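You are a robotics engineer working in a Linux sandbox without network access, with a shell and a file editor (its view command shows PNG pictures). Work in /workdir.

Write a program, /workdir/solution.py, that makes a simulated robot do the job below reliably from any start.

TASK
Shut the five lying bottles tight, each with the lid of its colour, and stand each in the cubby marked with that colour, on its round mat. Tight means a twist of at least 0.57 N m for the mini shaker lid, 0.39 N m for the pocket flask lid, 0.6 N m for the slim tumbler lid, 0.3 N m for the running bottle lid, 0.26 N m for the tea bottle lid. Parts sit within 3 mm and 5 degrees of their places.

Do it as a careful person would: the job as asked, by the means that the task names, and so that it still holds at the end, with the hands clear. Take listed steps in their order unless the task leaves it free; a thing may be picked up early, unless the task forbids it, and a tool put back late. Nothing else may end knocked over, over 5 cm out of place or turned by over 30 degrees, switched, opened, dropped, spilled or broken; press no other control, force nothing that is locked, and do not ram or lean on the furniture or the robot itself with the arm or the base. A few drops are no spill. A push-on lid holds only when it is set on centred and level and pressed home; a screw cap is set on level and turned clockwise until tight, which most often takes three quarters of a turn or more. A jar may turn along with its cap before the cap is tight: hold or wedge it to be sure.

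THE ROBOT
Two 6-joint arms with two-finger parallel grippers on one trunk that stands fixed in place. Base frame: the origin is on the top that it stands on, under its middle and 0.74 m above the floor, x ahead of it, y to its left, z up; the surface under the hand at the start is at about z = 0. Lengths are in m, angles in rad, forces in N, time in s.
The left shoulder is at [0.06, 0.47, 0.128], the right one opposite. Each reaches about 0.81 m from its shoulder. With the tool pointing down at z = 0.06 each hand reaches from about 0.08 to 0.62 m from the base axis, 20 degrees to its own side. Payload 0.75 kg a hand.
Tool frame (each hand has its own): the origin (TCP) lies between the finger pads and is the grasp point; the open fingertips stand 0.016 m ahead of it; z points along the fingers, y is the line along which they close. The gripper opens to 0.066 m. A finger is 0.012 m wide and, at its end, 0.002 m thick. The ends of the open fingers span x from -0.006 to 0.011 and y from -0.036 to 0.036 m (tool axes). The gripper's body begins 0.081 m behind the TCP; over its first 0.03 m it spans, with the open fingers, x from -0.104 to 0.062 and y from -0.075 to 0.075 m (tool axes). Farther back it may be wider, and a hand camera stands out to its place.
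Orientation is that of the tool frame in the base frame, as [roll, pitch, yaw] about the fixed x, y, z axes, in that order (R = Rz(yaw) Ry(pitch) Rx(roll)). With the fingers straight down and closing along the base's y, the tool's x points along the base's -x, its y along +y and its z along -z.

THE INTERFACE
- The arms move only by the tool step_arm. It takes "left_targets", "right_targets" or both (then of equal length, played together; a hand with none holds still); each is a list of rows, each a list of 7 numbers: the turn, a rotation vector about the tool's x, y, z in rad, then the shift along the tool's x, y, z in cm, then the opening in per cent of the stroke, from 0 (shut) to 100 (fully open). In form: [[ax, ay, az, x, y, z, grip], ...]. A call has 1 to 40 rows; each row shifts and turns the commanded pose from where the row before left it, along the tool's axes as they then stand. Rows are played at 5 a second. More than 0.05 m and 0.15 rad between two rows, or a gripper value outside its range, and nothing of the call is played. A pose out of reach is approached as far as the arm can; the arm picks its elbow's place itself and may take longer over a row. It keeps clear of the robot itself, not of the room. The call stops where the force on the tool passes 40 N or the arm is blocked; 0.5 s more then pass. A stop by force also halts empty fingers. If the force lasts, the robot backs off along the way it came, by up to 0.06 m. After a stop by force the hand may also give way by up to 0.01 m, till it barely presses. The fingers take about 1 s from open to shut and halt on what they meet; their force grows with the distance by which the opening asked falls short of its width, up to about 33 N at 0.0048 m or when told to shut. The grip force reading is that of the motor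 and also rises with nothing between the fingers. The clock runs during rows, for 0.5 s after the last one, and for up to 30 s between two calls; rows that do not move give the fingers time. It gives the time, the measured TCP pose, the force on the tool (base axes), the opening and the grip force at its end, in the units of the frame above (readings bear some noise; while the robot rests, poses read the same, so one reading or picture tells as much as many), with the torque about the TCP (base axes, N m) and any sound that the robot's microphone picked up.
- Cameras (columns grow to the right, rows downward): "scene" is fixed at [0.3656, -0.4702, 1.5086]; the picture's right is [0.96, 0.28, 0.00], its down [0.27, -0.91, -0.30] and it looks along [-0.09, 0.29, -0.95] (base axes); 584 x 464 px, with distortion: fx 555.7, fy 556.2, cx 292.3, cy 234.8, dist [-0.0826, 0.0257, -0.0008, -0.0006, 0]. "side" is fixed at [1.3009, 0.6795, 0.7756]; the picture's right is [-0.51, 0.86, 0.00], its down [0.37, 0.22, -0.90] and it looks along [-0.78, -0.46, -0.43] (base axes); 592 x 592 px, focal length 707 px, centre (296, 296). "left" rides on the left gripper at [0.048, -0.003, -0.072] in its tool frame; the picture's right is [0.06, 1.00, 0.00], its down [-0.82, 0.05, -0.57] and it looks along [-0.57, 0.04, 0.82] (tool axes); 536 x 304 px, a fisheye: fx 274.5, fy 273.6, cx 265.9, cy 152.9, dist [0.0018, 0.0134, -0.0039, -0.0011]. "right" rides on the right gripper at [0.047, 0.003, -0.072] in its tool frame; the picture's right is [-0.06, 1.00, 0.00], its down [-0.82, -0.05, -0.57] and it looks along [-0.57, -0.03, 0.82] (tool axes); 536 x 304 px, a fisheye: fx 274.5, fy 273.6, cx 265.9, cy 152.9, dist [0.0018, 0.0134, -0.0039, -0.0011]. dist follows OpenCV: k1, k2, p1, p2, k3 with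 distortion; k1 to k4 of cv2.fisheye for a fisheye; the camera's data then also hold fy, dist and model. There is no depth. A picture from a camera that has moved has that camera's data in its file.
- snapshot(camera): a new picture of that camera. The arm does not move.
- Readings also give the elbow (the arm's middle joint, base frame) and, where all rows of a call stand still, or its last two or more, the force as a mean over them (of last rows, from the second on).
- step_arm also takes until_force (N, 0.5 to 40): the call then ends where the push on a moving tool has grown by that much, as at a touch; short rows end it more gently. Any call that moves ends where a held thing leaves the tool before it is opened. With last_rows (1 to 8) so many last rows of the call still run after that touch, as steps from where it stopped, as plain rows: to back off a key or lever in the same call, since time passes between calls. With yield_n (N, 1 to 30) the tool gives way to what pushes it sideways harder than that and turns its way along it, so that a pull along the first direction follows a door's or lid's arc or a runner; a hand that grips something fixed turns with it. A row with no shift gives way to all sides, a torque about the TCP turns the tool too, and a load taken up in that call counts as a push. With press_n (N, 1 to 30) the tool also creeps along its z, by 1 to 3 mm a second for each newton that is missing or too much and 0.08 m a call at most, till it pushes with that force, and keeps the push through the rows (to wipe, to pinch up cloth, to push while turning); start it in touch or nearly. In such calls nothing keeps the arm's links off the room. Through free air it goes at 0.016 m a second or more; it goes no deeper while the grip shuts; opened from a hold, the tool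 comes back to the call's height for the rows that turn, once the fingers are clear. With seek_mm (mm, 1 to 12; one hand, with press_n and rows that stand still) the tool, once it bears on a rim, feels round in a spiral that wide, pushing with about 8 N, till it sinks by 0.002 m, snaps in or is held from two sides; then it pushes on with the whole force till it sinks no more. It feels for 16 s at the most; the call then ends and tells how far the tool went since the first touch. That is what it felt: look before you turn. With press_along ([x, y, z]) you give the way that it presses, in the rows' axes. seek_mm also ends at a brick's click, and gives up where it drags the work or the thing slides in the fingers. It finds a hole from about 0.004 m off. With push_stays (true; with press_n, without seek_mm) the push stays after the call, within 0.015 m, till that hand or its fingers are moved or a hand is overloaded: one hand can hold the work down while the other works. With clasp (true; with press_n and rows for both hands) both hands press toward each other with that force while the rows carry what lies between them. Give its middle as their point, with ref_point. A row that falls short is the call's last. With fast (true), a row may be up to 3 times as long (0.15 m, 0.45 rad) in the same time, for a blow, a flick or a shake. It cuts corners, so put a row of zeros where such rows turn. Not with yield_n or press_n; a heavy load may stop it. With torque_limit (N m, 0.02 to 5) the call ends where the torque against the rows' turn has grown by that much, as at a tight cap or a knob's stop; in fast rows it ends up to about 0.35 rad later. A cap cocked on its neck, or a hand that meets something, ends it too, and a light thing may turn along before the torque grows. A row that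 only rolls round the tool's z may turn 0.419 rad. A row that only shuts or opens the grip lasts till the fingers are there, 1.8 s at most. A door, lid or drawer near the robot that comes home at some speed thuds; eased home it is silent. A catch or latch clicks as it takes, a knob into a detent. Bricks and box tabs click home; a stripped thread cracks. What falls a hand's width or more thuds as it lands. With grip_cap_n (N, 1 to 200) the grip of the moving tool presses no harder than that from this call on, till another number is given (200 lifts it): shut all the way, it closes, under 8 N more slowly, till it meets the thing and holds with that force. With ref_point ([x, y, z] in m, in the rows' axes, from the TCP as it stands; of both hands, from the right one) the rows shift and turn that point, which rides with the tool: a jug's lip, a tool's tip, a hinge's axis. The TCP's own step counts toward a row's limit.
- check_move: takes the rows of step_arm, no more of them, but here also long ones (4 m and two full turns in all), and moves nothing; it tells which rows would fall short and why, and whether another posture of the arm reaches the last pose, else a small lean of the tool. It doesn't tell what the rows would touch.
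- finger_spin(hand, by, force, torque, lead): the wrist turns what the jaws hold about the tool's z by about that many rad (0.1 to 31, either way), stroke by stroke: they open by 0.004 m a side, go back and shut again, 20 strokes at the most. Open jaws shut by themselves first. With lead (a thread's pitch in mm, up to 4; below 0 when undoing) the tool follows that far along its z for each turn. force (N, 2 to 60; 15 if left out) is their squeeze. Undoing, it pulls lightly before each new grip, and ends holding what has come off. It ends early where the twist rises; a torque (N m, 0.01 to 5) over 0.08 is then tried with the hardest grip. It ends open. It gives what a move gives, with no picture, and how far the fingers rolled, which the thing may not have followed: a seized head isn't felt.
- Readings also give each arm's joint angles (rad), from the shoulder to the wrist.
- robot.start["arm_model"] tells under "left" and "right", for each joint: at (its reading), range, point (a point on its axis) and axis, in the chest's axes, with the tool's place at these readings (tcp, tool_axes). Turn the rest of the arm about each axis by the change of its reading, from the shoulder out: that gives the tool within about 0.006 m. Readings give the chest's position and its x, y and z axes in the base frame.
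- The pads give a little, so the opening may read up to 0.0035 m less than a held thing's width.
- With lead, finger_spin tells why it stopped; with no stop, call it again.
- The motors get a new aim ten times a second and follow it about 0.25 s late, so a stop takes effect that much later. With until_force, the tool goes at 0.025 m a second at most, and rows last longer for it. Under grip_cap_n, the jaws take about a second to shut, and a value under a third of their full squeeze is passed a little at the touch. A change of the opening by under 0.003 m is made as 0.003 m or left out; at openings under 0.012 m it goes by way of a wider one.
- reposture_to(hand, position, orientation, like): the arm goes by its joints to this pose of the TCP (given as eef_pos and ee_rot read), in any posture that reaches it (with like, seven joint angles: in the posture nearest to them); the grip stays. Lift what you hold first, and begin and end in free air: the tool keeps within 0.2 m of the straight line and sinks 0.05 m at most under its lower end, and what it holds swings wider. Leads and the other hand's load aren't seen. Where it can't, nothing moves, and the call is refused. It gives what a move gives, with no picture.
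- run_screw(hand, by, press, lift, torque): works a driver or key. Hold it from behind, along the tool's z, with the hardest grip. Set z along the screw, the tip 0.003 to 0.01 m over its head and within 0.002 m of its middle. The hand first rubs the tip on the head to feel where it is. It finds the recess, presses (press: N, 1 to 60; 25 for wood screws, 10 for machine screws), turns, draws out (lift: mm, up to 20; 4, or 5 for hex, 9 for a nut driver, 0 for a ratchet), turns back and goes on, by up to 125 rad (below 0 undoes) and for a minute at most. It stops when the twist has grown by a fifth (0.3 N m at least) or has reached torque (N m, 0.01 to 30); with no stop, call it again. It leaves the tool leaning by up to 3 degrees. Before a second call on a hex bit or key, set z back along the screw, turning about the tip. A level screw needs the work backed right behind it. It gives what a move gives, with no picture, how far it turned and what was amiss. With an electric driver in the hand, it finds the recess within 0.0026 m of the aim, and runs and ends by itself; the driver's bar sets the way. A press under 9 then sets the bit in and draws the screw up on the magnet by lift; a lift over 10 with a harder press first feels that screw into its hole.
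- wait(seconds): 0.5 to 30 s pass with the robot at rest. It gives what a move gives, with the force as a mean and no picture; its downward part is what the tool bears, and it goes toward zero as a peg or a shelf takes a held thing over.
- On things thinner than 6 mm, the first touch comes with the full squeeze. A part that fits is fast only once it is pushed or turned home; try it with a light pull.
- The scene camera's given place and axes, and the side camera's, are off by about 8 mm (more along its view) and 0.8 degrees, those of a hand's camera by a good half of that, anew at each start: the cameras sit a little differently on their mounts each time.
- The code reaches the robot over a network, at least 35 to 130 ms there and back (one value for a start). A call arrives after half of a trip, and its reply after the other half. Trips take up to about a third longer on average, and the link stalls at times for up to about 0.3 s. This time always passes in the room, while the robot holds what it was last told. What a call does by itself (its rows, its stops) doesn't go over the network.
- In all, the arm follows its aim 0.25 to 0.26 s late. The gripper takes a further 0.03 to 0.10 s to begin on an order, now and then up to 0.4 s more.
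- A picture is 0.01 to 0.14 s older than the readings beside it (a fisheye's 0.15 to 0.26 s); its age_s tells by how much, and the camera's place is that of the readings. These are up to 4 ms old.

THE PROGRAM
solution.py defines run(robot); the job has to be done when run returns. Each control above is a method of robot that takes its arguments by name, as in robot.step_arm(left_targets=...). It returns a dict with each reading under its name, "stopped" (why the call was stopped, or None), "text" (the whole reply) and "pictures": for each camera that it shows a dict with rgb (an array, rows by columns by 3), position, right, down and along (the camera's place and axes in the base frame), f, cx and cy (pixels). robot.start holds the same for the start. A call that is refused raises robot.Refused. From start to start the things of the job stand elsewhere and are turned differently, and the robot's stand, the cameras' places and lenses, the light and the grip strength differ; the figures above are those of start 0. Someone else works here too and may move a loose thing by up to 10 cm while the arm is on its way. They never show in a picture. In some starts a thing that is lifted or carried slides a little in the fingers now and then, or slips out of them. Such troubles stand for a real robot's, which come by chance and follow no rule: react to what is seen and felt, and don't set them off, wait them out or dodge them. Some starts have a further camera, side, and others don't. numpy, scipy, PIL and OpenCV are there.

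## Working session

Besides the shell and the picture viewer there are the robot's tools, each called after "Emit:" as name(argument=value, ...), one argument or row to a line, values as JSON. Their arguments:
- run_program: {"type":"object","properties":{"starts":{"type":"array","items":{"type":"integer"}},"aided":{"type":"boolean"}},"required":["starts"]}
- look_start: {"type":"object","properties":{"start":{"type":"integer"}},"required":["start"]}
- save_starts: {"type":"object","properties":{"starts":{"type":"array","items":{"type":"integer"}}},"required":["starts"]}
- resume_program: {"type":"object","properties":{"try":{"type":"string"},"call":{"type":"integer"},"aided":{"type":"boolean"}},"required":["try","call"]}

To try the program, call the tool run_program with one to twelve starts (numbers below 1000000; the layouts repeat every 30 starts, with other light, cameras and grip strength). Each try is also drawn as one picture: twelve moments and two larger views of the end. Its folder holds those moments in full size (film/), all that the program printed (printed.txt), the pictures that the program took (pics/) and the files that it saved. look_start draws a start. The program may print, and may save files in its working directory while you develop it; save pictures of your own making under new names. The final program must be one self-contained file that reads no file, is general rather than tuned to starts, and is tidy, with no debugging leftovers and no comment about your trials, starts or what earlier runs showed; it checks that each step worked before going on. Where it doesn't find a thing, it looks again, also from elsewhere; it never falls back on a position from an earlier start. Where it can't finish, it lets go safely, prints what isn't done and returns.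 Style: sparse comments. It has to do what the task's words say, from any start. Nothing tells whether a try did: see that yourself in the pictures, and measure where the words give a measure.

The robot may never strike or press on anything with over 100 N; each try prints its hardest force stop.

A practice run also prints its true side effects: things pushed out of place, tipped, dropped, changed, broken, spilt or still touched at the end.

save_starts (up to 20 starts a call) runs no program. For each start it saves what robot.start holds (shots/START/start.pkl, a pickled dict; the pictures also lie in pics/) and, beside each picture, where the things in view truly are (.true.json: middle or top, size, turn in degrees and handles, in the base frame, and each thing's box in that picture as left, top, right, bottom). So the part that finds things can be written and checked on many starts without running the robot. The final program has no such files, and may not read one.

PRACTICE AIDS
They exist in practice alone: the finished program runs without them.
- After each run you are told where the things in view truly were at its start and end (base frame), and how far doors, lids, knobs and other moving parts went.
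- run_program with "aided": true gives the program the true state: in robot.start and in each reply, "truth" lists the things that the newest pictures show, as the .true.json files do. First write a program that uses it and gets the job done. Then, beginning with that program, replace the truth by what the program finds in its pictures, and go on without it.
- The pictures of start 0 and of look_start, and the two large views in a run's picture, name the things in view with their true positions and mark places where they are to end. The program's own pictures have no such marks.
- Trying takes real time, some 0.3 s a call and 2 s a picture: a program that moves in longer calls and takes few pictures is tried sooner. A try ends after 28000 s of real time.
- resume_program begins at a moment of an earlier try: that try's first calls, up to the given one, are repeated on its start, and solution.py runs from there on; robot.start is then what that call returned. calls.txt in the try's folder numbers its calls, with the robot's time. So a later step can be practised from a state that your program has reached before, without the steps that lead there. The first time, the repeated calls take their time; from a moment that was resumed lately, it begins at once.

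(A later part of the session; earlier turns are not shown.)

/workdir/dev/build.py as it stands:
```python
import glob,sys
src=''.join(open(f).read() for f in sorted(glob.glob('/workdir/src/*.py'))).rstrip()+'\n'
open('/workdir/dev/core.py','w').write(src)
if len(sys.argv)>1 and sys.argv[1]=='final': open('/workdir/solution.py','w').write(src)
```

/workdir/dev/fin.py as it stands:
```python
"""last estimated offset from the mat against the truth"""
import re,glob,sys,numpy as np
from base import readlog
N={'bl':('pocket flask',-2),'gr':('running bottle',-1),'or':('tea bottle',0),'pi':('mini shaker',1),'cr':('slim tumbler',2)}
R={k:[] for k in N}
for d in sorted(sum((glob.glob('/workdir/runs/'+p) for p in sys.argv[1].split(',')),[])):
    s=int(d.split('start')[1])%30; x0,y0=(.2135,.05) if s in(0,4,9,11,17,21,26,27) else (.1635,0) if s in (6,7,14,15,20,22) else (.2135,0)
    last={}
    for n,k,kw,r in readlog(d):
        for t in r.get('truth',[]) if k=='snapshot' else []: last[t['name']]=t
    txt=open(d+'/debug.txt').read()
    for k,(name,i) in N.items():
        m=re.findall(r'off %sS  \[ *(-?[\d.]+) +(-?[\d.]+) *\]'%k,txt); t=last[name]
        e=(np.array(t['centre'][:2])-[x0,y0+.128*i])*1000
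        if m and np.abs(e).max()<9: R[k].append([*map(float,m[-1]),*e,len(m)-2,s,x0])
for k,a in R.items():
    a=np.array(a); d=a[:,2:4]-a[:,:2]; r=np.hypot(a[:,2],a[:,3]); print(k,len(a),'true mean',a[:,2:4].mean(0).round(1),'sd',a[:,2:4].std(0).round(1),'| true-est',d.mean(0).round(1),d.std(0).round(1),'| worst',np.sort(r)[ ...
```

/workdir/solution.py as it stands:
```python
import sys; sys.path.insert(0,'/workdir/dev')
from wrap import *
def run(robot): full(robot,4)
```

```bash
cd /workdir/dev; python3 build.py final; wc -l ../solution.py; cp ../solution.py solution_041.py; grep -nE "open\(|pickle|imwrite|np\.save|np\.load|truth|import " ../solution.py; grep -n "#" ../solution.py | head -80
```

```text
2096 ../solution.py
2:import itertools
3:from functools import partial
5:import cv2
6:import numpy as np
7:from scipy.ndimage import maximum_filter1d
8:from scipy.spatial.distance import cdist
9:from scipy.spatial.transform import Rotation
17:# ---------------------------------------------------------------- geometry
104:# ---------------------------------------------------------------- kinematics
109:LOW = np.array([-3.054, -1.815, 0.035, -3.054, 0.25, -3.054])  # the wrist keeps to one side of straight
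172:# ---------------------------------------------------------------- pictures
174:# hue and its half range in degrees, least and most chroma, least and most brightness against the table
206:    least = np.maximum(c0, 0.8 - 0.65 * bright) if tint == 'orange' else c0  # wood in the shade comes near it
279:        # against the table, shadows blur the step in brightness, so lean on the step in colour
295:# ---------------------------------------------------------------- shapes
296:# outline(eye, f) lists (tint, points, outward normals) of the colour borders seen from eye
401:    TAPER = 0.203  # how much the gap between them widens with depth
505:    lead, travel = 0.004 / (2 * np.pi), 0.006  # how far the lid sinks in a radian, and in all
523:# bottle: radius, neck radius, length, shoulder height
524:# lid: radius, height, radius and height of the boss on its top, depth of the neck in it when shut
533:# ---------------------------------------------------------------- estimate of the scene
697:                telling = 1.0 * (np.abs(unit(points) @ M[:3, 2]) < 0.87)  # seen end on, a side mirrors the room
702:            telling = telling * (inner.max(-1) < 0.98 * view.glare)  # overexposed, it looks like the table
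720:        swell = weight @ A  # all borders may be seen too far out or in together
746:# ---------------------------------------------------------------- clearance and routes
783:    SPAN, SLACK = 0.67, 0.004  # the fingertips are slimmer than their spheres
833:REACH = np.array([0.55, 0.55, 0.45, 0.25, 0.25, 0.12])  # about how far a radian of each joint moves the hand
880:# ---------------------------------------------------------------- moving an arm
890:    STIFFNESS = np.array([43, 265, 227, 78, 37, 10.4])  # of the joints, in N m a radian
1035:# ---------------------------------------------------------------- finding and following things
1037:UPRIGHT, LYING, OVERTURNED = 0, np.pi / 2, np.pi  # how far the axis of a resting thing leans
1114:        self.nudge = 0.0  # how far the fingers may push low things aside
1296:        for askew in (0.3 * DEG, 4 * DEG):  # it is askew only where something has pushed it
1373:# ---------------------------------------------------------------- plans
1374:# A grip is a tool pose in a round thing's frame; it heads along the frame's x, which may be twirled at will.
1377:SWEEP = np.linspace(90, -90, 7) * DEG  # headings of a screwing stroke that keep the hand's bulge off the rack
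1482:    spare = 0.01 * (shares - 0.5).clip(0)  # the outer end is reached less exactly
1559:# ---------------------------------------------------------------- the steps of the job
1575:    PATIENCE = 5  # setbacks in a row without progress
1591:    # ------------------------------------------------------------ looking
1625:            if bottle.tight and not bottle.found:  # a cubby hides it from all but a look from straight ahead
1642:    # ------------------------------------------------------------ taking and setting down
1753:    # ------------------------------------------------------------ shutting a bottle
1835:        bottle.loosen(np.r_[0, 0, 0, 0.001 * Z])  # it may have rolled in between the holder's fingers
1846:            arm.roll(0.07, 0.015)  # a stop makes the wrist spring back, so end on a forward twist
1849:        bottle.rest = shift(Z * (holder.width - width) / Fingers.TAPER) @ bottle.rest  # it rolls in between the fingers
1860:                if snug and bottle.turned < 4:  # too early to be tight: it has caught
1877:    # ------------------------------------------------------------ standing a bottle in its cubby
1981:    # ------------------------------------------------------------ choosing what to do
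2033:    # ------------------------------------------------------------ getting over a setback
```

```bash
cd /workdir; ls; ls dev | head -100
```

```text
dev
dev_truth.py
pics
runs
shots
solution.py
src
src_v018
start0
__pycache__
a1.py
a2.py
a3.py
a4.py
aid.py
ba.py
base.py
build.py
cam0.py
carve.py
col.py
core.py
core_019.py
core_old.py
cub.py
d1.py
d2.py
d3.py
dim1.py
dim2.py
dist.py
e1.py
ed.py
est.py
est2.py
events.py
ex1.py
ex2.py
ex3.py
ex4.py
ex5.py
ex6.py
f1.py
fa.py
fc.py
fc1.txt
fc2.py
fc2.txt
fc3.py
ff.py
fin.py
fin2.py
fing.npy
fing.py
fric.py
g.sh
g1.py
hs.py
hull.pkl
inch.py
j1.py
jl.py
ke.py
kp.py
ld.py
mont.py
mp.py
mz.py
o1.py
o1.txt
o2.py
o2.txt
o3.py
o4.py
o5.py
o6.py
o7.py
ov.py
p1.py
par.pkl
pk.py
poses6.pkl
prof.pkl
r1.py
rd.py
rep.py
show.py
shp.py
sidepics.pkl
sim.py
sl2.py
slip.py
so.py
so2.py
so3.py
so4.py
so5.py
solution_032.py
solution_035.py
solution_036.py
solution_037.py
solution_041.py
t1.py
t10.py
t2.py
t3.py
t4.py
t5.py
t6.py
```

```bash
cd /workdir/dev; export OMP_NUM_THREADS=1; timeout 200 python3 so2.py '040_*' | tail -70; timeout 200 python3 fin.py '040_*' | tail -20
```

```text
pi 12 last tilt [(0, 2), (1, 9), (2, 1)] first tilt [(0, 4), (1, 8)]
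   depth [8.7, 9.0, 9.1, 9.2, 9.4, 9.4, 9.6, 9.7, 9.8, 9.9, 9.9, 10.0] seeks 0
   off [1.  1.  1.  1.4 2.  2.  2.2 2.2] []
bl 12 last tilt [(0, 1), (1, 11)] first tilt [(0, 5), (1, 7)]
   depth [8.4, 8.8, 9.4, 9.7, 9.8, 9.8, 9.9, 9.9, 10.2, 10.2, 10.4, 11.5] seeks 1
   off [1.  1.  1.  1.4 1.4 1.4 2.2 2.2] []
cr 12 last tilt [(0, 6), (1, 6)] first tilt [(0, 6), (1, 6)]
   depth [6.1, 7.2, 7.6, 8.3, 8.3, 9.8, 10.0, 10.1, 10.9, 10.9, 10.9, 11.1] seeks 4
   off [1.  1.  1.  1.4 1.4 2.2 2.2 3.6] []
gr 12 last tilt [(0, 5), (1, 7)] first tilt [(0, 10), (1, 2)]
   depth [8.9, 9.2, 9.2, 9.3, 9.6, 9.6, 9.8, 9.9, 10.4, 10.4, 11.1, 11.1] seeks 4
   off [1.  1.  1.  1.4 1.4 1.4 2.  2. ] []
or 12 last tilt [(1, 12)] first tilt [(0, 5), (1, 7)]
   depth [8.6, 9.0, 9.3, 9.5, 9.5, 9.7, 9.8, 9.8, 9.9, 10.2, 10.3, 11.2] seeks 3
   off [1.4 1.4 1.4 1.4 2.  2.  2.2 3.2] []
bl 12 true mean [ 0.1 -0.5] sd [0.6 0.5] | true-est [-0.  -0.2] [0.3 0.4] | worst [1.1 1.1 1.1 1.5] re-entries 1.2
gr 12 true mean [0.1 0.1] sd [0.6 0.5] | true-est [-0.4 -0.1] [0.5 0.3] | worst [1.1 1.1 1.1 1.5] re-entries 1.3
or 12 true mean [ 0.7 -0.3] sd [0.7 1.1] | true-est [ 0.2 -0.1] [0.4 0.4] | worst [1.8 2.1 2.1 2.5] re-entries 1.8
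pi 12 true mean [ 0.9 -0.2] sd [0.9 0.7] | true-est [0.5 0. ] [0.5 0.3] | worst [1.8 1.8 1.8 2.5] re-entries 1.3
cr 12 true mean [ 1.  -0.1] sd [0.6 0.8] | true-est [0.3 0.1] [0.4 0.4] | worst [1.5 1.8 1.8 2.7] re-entries 1.5
```

```bash
cd /workdir; sed -n 1555,2096p solution.py
```

```text
                best = max(best, (value + 4 * score, (thing, side, grip), spot), key=lambda plan: plan[0])
    return best


# ---------------------------------------------------------------- the steps of the job

def parked(side):
    return aim([0.27, 0.55 * SIDE[side], 0.3], 0, 90 * DEG)


def lookouts(side, tour):
    """Poses from which a hand's camera sees its half of the table, a little different on each tour."""
    s = SIDE[side]
    elsewhere = shift([0, (0, 0.07, -0.03)[tour % 3] * s, 0])
    return [elsewhere @ aim([0.38, 0.37 * s, 0.24], 0, 105 * DEG),
            elsewhere @ aim([0.38, 0.12 * s, 0.25], -60 * s * DEG, 90 * DEG, -1.2 * s),
            elsewhere @ aim([0.37, 0.2 * s, 0.24], -145 * s * DEG, 30 * DEG, np.pi)]


class Job:
    PATIENCE = 5  # setbacks in a row without progress

    def __init__(self, robot):
        self.world, self.troubles = World(robot), (Trouble, robot.Refused)
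        self.arms, self.bottles, self.lids = self.world.arms, self.world.bottles, self.world.lids
        self.fixed = [name for name in self.world.cameras if name not in SIDE]
        self.tours, self.slipping = 0, []

    def attempt(self, step, *arguments):
        try:
            step(*arguments)
            return True
        except self.troubles as trouble:
            print('Setback:', trouble)
            return False

    # ------------------------------------------------------------ looking

    def park(self, *arms):
        for arm in arms:
            if apart(arm.T, parked(arm.side))[0] > 0.06:
                arm.travel(parked(arm.side))

    def scan(self, name):
        world = self.world
        world.snapshot(name)
        if world.rack.shape.order or world.find_rack(name):
            world.study(name)
            for tint, bottle in self.bottles.items():
                if bottle.capped and not bottle.tight and world.find(name, self.lids[tint]):
                    bottle.shape, bottle.turned = bottle.model.bottle, 0

    def survey(self):
        world = self.world
        for name in self.fixed:
            if not world.rack.shape.order:
                world.find_rack(name)
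        self.park(*self.arms.values())
        for name in self.fixed:
            if name == self.fixed[0] or not all(thing.found for thing in world.wanted):
                self.scan(name)
        for arm in self.arms.values():
            for T in lookouts(arm.side, self.tours):
                if self.attempt(arm.travel, T):
                    self.scan(arm.side)
            self.park(arm)
        self.tours += 1
        if not world.rack.shape.order:
            raise Trouble('the cubbies are not in sight')
        for bottle in self.bottles.values():
            if bottle.tight and not bottle.found:  # a cubby hides it from all but a look from straight ahead
                bottle.rest_at(cubby(world, bottle, 0), 0.005)

    def sees(self, arm, thing):
        """Looks through a hand's camera; false if the thing should show in it and does not."""
        for _ in range(2):
            seen = self.world.look(arm.side).get(thing)
            weight = 1.1 if thing.parent else 0.5
            if thing.found and (not seen or seen.support > max(weight * seen.against, 0.15 * seen.count - 5)):
                return True
        thing.found = bool(thing.parent)
        return False

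    def watch(self, arm, thing):
        if not self.sees(arm, thing):
            raise Trouble('the %s is not where it should be' % thing.name)

    # ------------------------------------------------------------ taking and setting down

    def squeeze(self, arm, thing, height):
        arm.grip(0)
        if not -0.006 < arm.width - thing.shape.girth(height) < 0.003:
            raise Trouble('the %s hand did not get hold of the %s' % (arm.side, thing.name))

    def close_on(self, arm, thing, grip, toward):
        """Shuts the fingers on a thing that lies between them."""
        T = twirled(thing.T, toward) @ grip
        if apart(arm.T, T)[0] > 0.035:
            raise Trouble('the %s is not between the fingers' % thing.name)
        arm.settle(T)
        self.squeeze(arm, thing, grip[2, 3])
        self.attach(arm, thing, grip, toward)

    def attach(self, arm, thing, grip, toward):
        T = inverse(arm.T) @ twirled(thing.T, toward)
        centred = apply(T, Z * grip[2, 3])
        T = shift(centred * [1, 0, 1]) @ pose(rotation(-T[1, 2] * np.cross(T[:3, 2], Y)), 0) @ shift(-centred) @ T
        swing = (0.2 if thing.is_lid else 0.8) * DEG
        thing.put(T, [0.3 * DEG, swing, 0.3 * DEG, 0.0012, 0.0003, 0.0012], arm.tool, np.zeros(3))
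        arm.load = thing

    def release(self, arm, width=OPEN, sigma=0.003):
        self.world.come_to_rest(arm.load, sigma)
        arm.load = None
        arm.grip(width)

    def approach(self, arm, thing, grip, toward):
        """Brings the open fingers round a thing by sight; false if it turns out to have been moved."""
        planned = thing.T

        def stays():
            return (self.sees(arm, thing) and angle_between(thing.T[:3, 2], planned[:3, 2]) < 0.2
                    and np.linalg.norm(thing.middle - apply(planned, thing.shape.middle)) < 0.02)

        def short_by(distance):
            return twirled(thing.T, toward) @ grip @ shift(-Z * distance)

        clear = 0.045 if thing.is_lid or abs(grip[2, 2]) > 0.99 else 0.06
        arm.travel(short_by(clear), 0.015)
        if not stays():
            return False
        arm.glide(short_by(clear - 0.012))
        if not stays():
            return False
        arm.settle(short_by(clear - 0.015), 0.002)
        arm.glide(short_by(0), 0.04)
        if stays():
            return True
        arm.glide(arm.T @ shift(-Z * clear))
        return False

    def pick(self, arm, thing, grip):
        """Takes a thing and lifts it; if it slips as it rises, it is put back and taken again."""
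        for retry in range(4):
            for name in self.fixed:
                if not thing.found:
                    self.world.look(name)
            score, toward = plan_pick(self.world, arm.side, thing, grip, True)
            if score < 0 or not thing.found:
                break
            if self.approach(arm, thing, grip, toward):
                self.close_on(arm, thing, grip, toward)
                start = arm.T
                arm.glide(shift(Z * 0.025) @ start)
                self.watch(arm, thing)
                if not thing.slipped(grip, 0.005 * (1 + retry)):
                    return
                self.lower(arm, start)
                self.release(arm)
                arm.glide(arm.T @ shift(-Z * 0.045))
        raise Trouble('the %s hand cannot take the %s' % (arm.side, thing.name))

    def lower(self, arm, T):
        """Lowers the hand toward the pose T, step by step, till its load is borne."""
        now = (arm.T - T)[2, 3]
        for height in [*np.arange(0.005, now - 0.006, 0.004)[::-1], *np.arange(-0.002, -0.015, -0.003)]:
            arm.glide(shift(Z * height) @ T, 0.03)
            before, now = now, (arm.T - T)[2, 3]
            if now > height + 0.0015 and (height < 0 or now > before - 0.001):
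                return
        raise Trouble('the %s meets nothing to stand on' % arm.load.name)

    def stand(self, arm, T):
        """Carries the load to the upright pose T and lets go of it there."""
        thing = arm.load
        arm.travel(shift(Z * 0.025) @ T @ inverse(thing.local), 0.015)
        self.watch(arm, thing)
        arm.settle(shift(Z * 0.025) @ T @ inverse(thing.local), 0.005)
        self.lower(arm, T @ inverse(thing.local))
        self.release(arm)

    def move(self, thing, side, grip):
        arm = self.arms[side]
        thing.moves += 1
        self.park(self.arms[OTHER[side]])
        self.pick(arm, thing, grip)
        self.put_aside(arm)

    def put_aside(self, arm):
        thing = arm.load
        value, T = plan_spot(self.world, arm.side, thing, inverse(thing.local), True)
        if value < 0:
            raise Trouble('no place for the %s' % thing.name)
        self.stand(arm, T)
        back = -0.05 * arm.T[:3, 2]
        arm.glide(shift([*back[:2], abs(back[2])]) @ arm.T)
        self.watch(arm, thing)

    # ------------------------------------------------------------ shutting a bottle

    def shut(self, bottle, side, grip, station):
        holder, screwer, lid = self.arms[side], self.arms[OTHER[side]], self.lids[bottle.model.tint]
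        if bottle.capped:
            self.park(screwer)
        else:
            self.park(holder)
            self.pick(screwer, lid, crown_grip(lid))
            screwer.travel(self.waiting_pose(screwer), 0.015)
        self.pick(holder, bottle, grip)
        self.stand(holder, station)
        self.hold(holder, bottle, grip)
        if bottle.capped:
            screwer.travel(self.crown(bottle, SWEEP[0], 0.035), 0.01)
            self.watch(screwer, bottle)
            screwer.settle(self.crown(bottle, SWEEP[0], 0.03), 0.002)
        else:
            self.set_on(screwer, bottle, lid)
        self.screw(screwer, bottle, grip)
        screwer.glide(shift(Z * 0.035) @ screwer.T)
        self.release(holder)
        holder.glide(holder.T @ shift(-Z * 0.055))
        self.watch(holder, bottle)

    def hold(self, arm, bottle, grip):
        """Grips the standing bottle a little deep, where the fingers resist a twist best."""
        self.watch(arm, bottle)
        self.close_on(arm, bottle, grip @ shift(Z * 0.004), arm.T[:3, 2])

    def waiting_pose(self, arm):
        poses = placed(*grid([0.34, 0.38, 0.42], np.array([0.18, 0.24, 0.3]) * SIDE[arm.side]), 0.19) @ grip_at(0, 90)
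        return poses[arm.space().rating(poses).argmax()]

    def crown(self, bottle, heading, above=0.0):
        return twirled(bottle.T, level(heading)) @ shift(Z * above) @ crown_grip(bottle)

    def set_on(self, arm, bottle, lid):
        """Sets the held lid on the bottle's neck and presses it down onto the thread."""
        heading, mouth = 20 * DEG * SIDE[arm.side], bottle.shape.height

        def over(height, aside=0.0):
            return twirled(bottle.T, level(heading)) @ shift([0, aside, mouth + height]) @ inverse(lid.local)

        def sunk():
            return lid.T[2, 3] - min(bottle.T[2, 3], 0.002) < mouth - 0.0075

        for _ in range(3):
            arm.travel(over(0.014, 0.04 * SIDE[arm.side]), 0.01)
            self.watch(arm, bottle)
            arm.glide(over(0.008))
            for _ in range(2):
                self.watch(arm, lid)
                arm.settle(over(0.005))
            arm.glide(over(-0.009), 0.02)
            arm.play([], 2, press_n=4)
            if not sunk():
                arm.play([], 2, press_n=6, seek_mm=5)
            if sunk():
                self.world.centre(lid, bottle, mouth, [0, 1])
                arm.load, bottle.shape, lid.found = None, bottle.model.shut, False
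                return
            arm.settle(over(0.016), 0.004)
            lid.unsettle(0.003)
            bottle.unsettle(0.001)
        raise Trouble('the %s does not go onto the neck' % lid.name)

    def take_crown(self, arm, bottle):
        """Takes the lid afresh, at the start of a stroke."""
        above = max(0, bottle.model.travel - bottle.model.lead * bottle.turned) - 0.002
        arm.grip(OPEN)
        arm.settle(self.crown(bottle, arm.heading, above), 0.003)
        arm.roll(arm.heading - SWEEP[0], 0.35)
        arm.settle(self.crown(bottle, SWEEP[0], above), 0.002)
        height = crown_grip(bottle)[2, 3]
        self.squeeze(arm, bottle, height)
        self.world.centre(arm.tool, bottle, height, [1])

    def stroke(self, arm, bottle, end, **options):
        start = arm.heading
        stopped = arm.roll(start - end, 0.13, bottle.model.lead, **options)
        bottle.turned += start - arm.heading
        bottle.loosen(np.r_[0, 0, 0, 0.001 * Z])  # it may have rolled in between the holder's fingers
        self.world.centre(arm.tool, bottle, crown_grip(bottle)[2, 3], [0, 1])
        return stopped

    def tighten(self, arm, holder, twist):
        """Bears down on the lid and turns it slowly; tells whether it took the twist, or else turned freely."""
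        bottle, width, force = holder.load, holder.width, 30 * twist * Z
        arm.push(-force)
        reached = arm.roll(0.3, 0.02, torque_limit=twist)
        loose = not reached and arm.twist < 0.33
        if reached:
            arm.roll(0.07, 0.015)  # a stop makes the wrist spring back, so end on a forward twist
        else:
            arm.push(force)
        bottle.rest = shift(Z * (holder.width - width) / Fingers.TAPER) @ bottle.rest  # it rolls in between the fingers
        arm.grip(OPEN)
        return reached, loose

    def screw(self, arm, bottle, grip):
        """Turns the lid clockwise, stroke by stroke, till it takes its twist with a margin."""
        holder, margins, snug = self.arms[OTHER[arm.side]], [1.2, 1.17, 1.13, 1.1, 1.07, 1.04], False
        for _ in range(16):
            self.take_crown(arm, bottle)
            if not snug:
                snug = self.stroke(arm, bottle, SWEEP[-1], torque_limit=0.15)
                if snug and bottle.turned < 4:  # too early to be tight: it has caught
                    self.stroke(arm, bottle, SWEEP[0])
                    snug = False
                continue
            reached, loose = self.tighten(arm, holder, margins[0] * bottle.model.twist)
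            if loose:
                snug = False
            elif reached or len(margins) == 1:
                bottle.tight = True
                self.slipping += [bottle] * (not reached)
                return
            else:
                margins.pop(0)
                self.release(holder)
                self.hold(holder, bottle, grip)
        raise Trouble('the %s lid does not get tight' % bottle.model.name)

    # ------------------------------------------------------------ standing a bottle in its cubby

    def slide(self, arm, place, grip, way, start, end):
        poses = lane(place, grip, way, np.linspace(start, end, 9))
        path = solve_joints(arm.side, poses)
        if not followable(path):
            raise Trouble('the %s arm cannot follow the way to the cubby' % arm.side)
        if end < start:
            arm.settle(poses[0], 0.002)
        arm.follow(path, 0.04)
        if apart(arm.T, poses[-1])[0] > 0.014:
            raise Trouble('the %s hand is held back on the way to the cubby' % arm.side)

    def carry_in(self, arm, heading):
        bottle, grip = arm.load, inverse(arm.load.local)

        def hover():
            return shift(Z * HOVER) @ cubby(self.world, bottle, heading)

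        room, way = plan_lane(self.world, arm.side, bottle, grip, hover(), True)
        if room < -0.004:
            raise Trouble('the way to the %s cubby is not free' % bottle.model.tint)
        arm.travel(lane(hover(), grip, way, np.ones(1))[0], 0.012)
        for start, end in ((1, 0.8), (0.8, 0.4), (0.4, 0)):
            self.watch(arm, bottle)
            if bottle.slipped(grip):
                raise Trouble('the %s has slipped in the fingers' % bottle.name)
            self.slide(arm, hover(), inverse(bottle.local), way, start, end)

    def seat(self, arm, heading, bias):
        """Lowers the load onto its mat, and again if it strays on the way down."""
        bottle, stray = arm.load, np.zeros(3)
        for retry in range(9):
            if retry:
                arm.settle(shift(Z * 0.008) @ arm.T, 0.003)
            bottle.unsettle(0.0007)
            self.watch(arm, bottle)
            aimed = shift(-bias - stray) @ cubby(self.world, bottle, heading)
            arm.settle(shift(Z * 0.006) @ aimed @ inverse(bottle.local), 0.0015)
            self.lower(arm, aimed @ inverse(bottle.local))
            miss = off_mat(self.world, bottle) + bias
            if np.linalg.norm(miss) < 0.001 + 0.00015 * retry:
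                return
            stray += miss / 5

    def take_up(self, arm, bottle, grip, heading):
        """Shuts the fingers right where they are, since open they may touch a wall."""
        self.squeeze(arm, bottle, grip[2, 3])
        self.attach(arm, bottle, grip, cubby(self.world, bottle, heading)[:3, 0])
        arm.settle(shift(Z * 0.008) @ arm.T, 0.004)

    def put_on_mat(self, arm, grip, heading):
        """Lets go of the load on its mat, and takes it up again while it turns out to stand off the middle."""
        bottle, bias = arm.load, np.zeros(3)
        for retry in range(6):
            if retry:
                self.take_up(arm, bottle, grip, heading)
            self.seat(arm, heading, bias)
            self.release(arm, release_width(bottle, grip))
            self.watch(arm, bottle)
            miss = off_mat(self.world, bottle)
            if np.linalg.norm(miss) < 0.0012 + 0.00015 * retry:
                return
            bias = (bias + miss / 2).clip(-0.003, 0.003)

    def shelve(self, bottle, side, grip, heading):
        world, arm = self.world, self.arms[side]

        def place():
            return twirled(bottle.T, cubby(world, bottle, heading)[:3, 0])

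        def reach(*shares):
            for start, end in zip(shares, shares[1:]):
                self.slide(arm, place(), grip, way, start, end)
                self.watch(arm, bottle)

        self.park(self.arms[OTHER[side]])
        if world.floor(bottle.middle):
            way = plan_lane(world, side, bottle, grip, place(), False)[1]
            arm.travel(lane(place(), grip, way, np.ones(1))[0], 0.012)
            arm.grip(release_width(bottle, grip))
            self.watch(arm, bottle)
            reach(1, 0.6)
        else:
            self.pick(arm, bottle, grip)
            heading = max(heading + np.array([0, -1, 1, -2, 2]) * DEG,
                          key=lambda h: min(FEASIBLE, cubby_room(world, side, bottle, inverse(bottle.local), h)))
            self.carry_in(arm, heading)
        for retry in itertools.count():
            if arm.load:
                self.put_on_mat(arm, grip, heading)
                way = plan_lane(world, side, bottle, grip, place(), False)[1]
                reach(0, 0.6)
            tolerance = min(0.0018 + 0.0003 * (retry + bottle.setbacks), 0.0024)
            if np.linalg.norm(off_mat(world, bottle)) < tolerance or retry == 3:
                break
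            reach(0.6, 0.35, 0.03)
            self.take_up(arm, bottle, grip, heading)
        reach(0.6, 1)
        arm.grip(OPEN)
        bottle.shelved = bottle.lean == UPRIGHT and np.linalg.norm(off_mat(world, bottle)) < 0.0025
        if not bottle.shelved:
            raise Trouble('the %s is off its mat' % bottle.name)

    # ------------------------------------------------------------ choosing what to do

    def direct_step(self):
        """The shelving or shutting that is best done next, and how much room it has."""
        world = self.world
        pending = [bottle for bottle in self.bottles.values() if bottle.found and not bottle.shelved]
        pending = [bottle for bottle in pending if bottle.setbacks <= 1 + min(b.setbacks for b in pending)]
        for bottle in sorted(pending, key=lambda b: abs(b.middle[1])):
            if bottle.tight and bottle.lean == UPRIGHT:
                score, plan = plan_shelving(world, bottle)
                if score > FEASIBLE:
                    return np.inf, self.shelve, plan
        ready = [b for b in pending if not b.tight and (b.capped or self.lids[b.model.tint].found)]
        score, plan = max((plan_shutting(world, bottle) for bottle in ready), default=(-1, None),
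                          key=lambda p: (p[0] > ROOMY and porch_free(world, p[1][0]), p[0]))
        return score, self.shut, plan

    def room_after(self, thing, spot):
        """How much room the next direct step would have with a thing moved to a spot."""
        saved, state = self.world.belief.copy(), dict(vars(thing))
        thing.rest_at(spot, 0)
        score = self.direct_step()[0]
        self.world.belief.restore(saved)
        vars(thing).update(state)
        return score

    def next_step(self):
        world = self.world
        world.look(self.fixed[0])
        for world.nudge in (0.0, 0.016):
            score, step, plan = self.direct_step()
            movable = [t for t in world.things if not t.shelved and t.moves < 4 and not world.floor(t.middle)]
            for thing in movable if score < np.inf else ():
                if thing.tight and (thing.lean != UPRIGHT or abs(thing.middle[1]) < 0.3):
                    value, move, _ = plan_moving(world, thing)
                    if value > 0:
                        return self.move, move
            if score > ROOMY:
                return step, plan
            clearing = []
            for thing in sorted(movable, key=lambda t: 0.2 * t.moves + abs(t.middle[1])):
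                value, move, spot = plan_moving(world, thing)
                if value > 0 and self.room_after(thing, spot) > max(score, FEASIBLE) + 0.002:
                    return self.move, move
                if value > 0 and not thing.moves:
                    clearing.append(move)
            if score > FEASIBLE:
                return step, plan
            if clearing and (world.nudge or abs(clearing[0][0].middle[1]) < 0.25):
                return self.move, clearing[0]
        raise Trouble('nothing more is in sight and within reach')

    # ------------------------------------------------------------ getting over a setback

    def free_hand(self, arm):
        """Lets go of what stands by itself, notes a drop, and backs off."""
        if arm.load:
            arm.grip(0)
            if arm.width < 0.02:
                self.release(arm, 0, 0.012)
            elif self.world.borne(arm.load):
                self.release(arm, arm.width + 0.008)
        elif arm.width > 0.02 and not arm.opening:
            arm.grip(arm.width + 0.012)
        arm.withdraw()

    def put_down_here(self, arm):
        """Lowers the load straight down till it is borne, and lets go."""
        spheres = arm.load.shape.spheres()
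        height = (apply(arm.load.T, spheres[:, :3])[:, 2] - spheres[:, 3]).min() - self.world.floor(arm.load.middle)
        self.attempt(lambda: arm.glide(shift(-Z * (height + 0.004)) @ arm.T, 0.03, until_force=15))
        self.release(arm, OPEN, 0.012)
        arm.withdraw()

    def let_go(self):
        """Sets down whatever is still held and takes both hands out of the way."""
        for arm in sorted(self.arms.values(), key=lambda arm: -arm.T[2, 3]):
            self.attempt(self.free_hand, arm)
        for arm in sorted(self.arms.values(), key=lambda arm: 1 + arm.load.is_lid if arm.load else 0):
            for step in (self.put_aside, self.put_aside, self.put_down_here):
                if arm.load and not self.attempt(step, arm):
                    self.attempt(self.free_hand, arm)
            if not self.attempt(self.park, arm):
                self.attempt(arm.withdraw)
            if not arm.load and arm.opening < 100:
                self.attempt(arm.grip, OPEN)

    def work(self):
        self.survey()
        while not all(bottle.shelved for bottle in self.bottles.values()):
            step, (thing, *plan) = self.next_step()
            try:
                step(thing, *plan)
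            except self.troubles:
                thing.setbacks += 1
                raise
            thing.setbacks = 0

    def progress(self):
        return sum(bottle.capped + bottle.tight + int(bottle.shelved) for bottle in self.bottles.values())


def run(robot):
    job, best, setbacks = Job(robot), 0, 0
    while setbacks < job.PATIENCE and not job.attempt(job.work):
        setbacks = 1 if job.progress() > best else setbacks + 1
        best = max(best, job.progress())
        job.let_go()
    job.let_go()
    for bottle in job.bottles.values():
        if not bottle.tight:
            print('Not done: the %s is not shut tight.' % bottle.name)
        if bottle in job.slipping:
            print('Not sure: the %s slipped in the fingers before its lid took the full twist.' % bottle.name)
        if not bottle.shelved:
            print('Not done: the %s is not on its mat.' % bottle.name)
```

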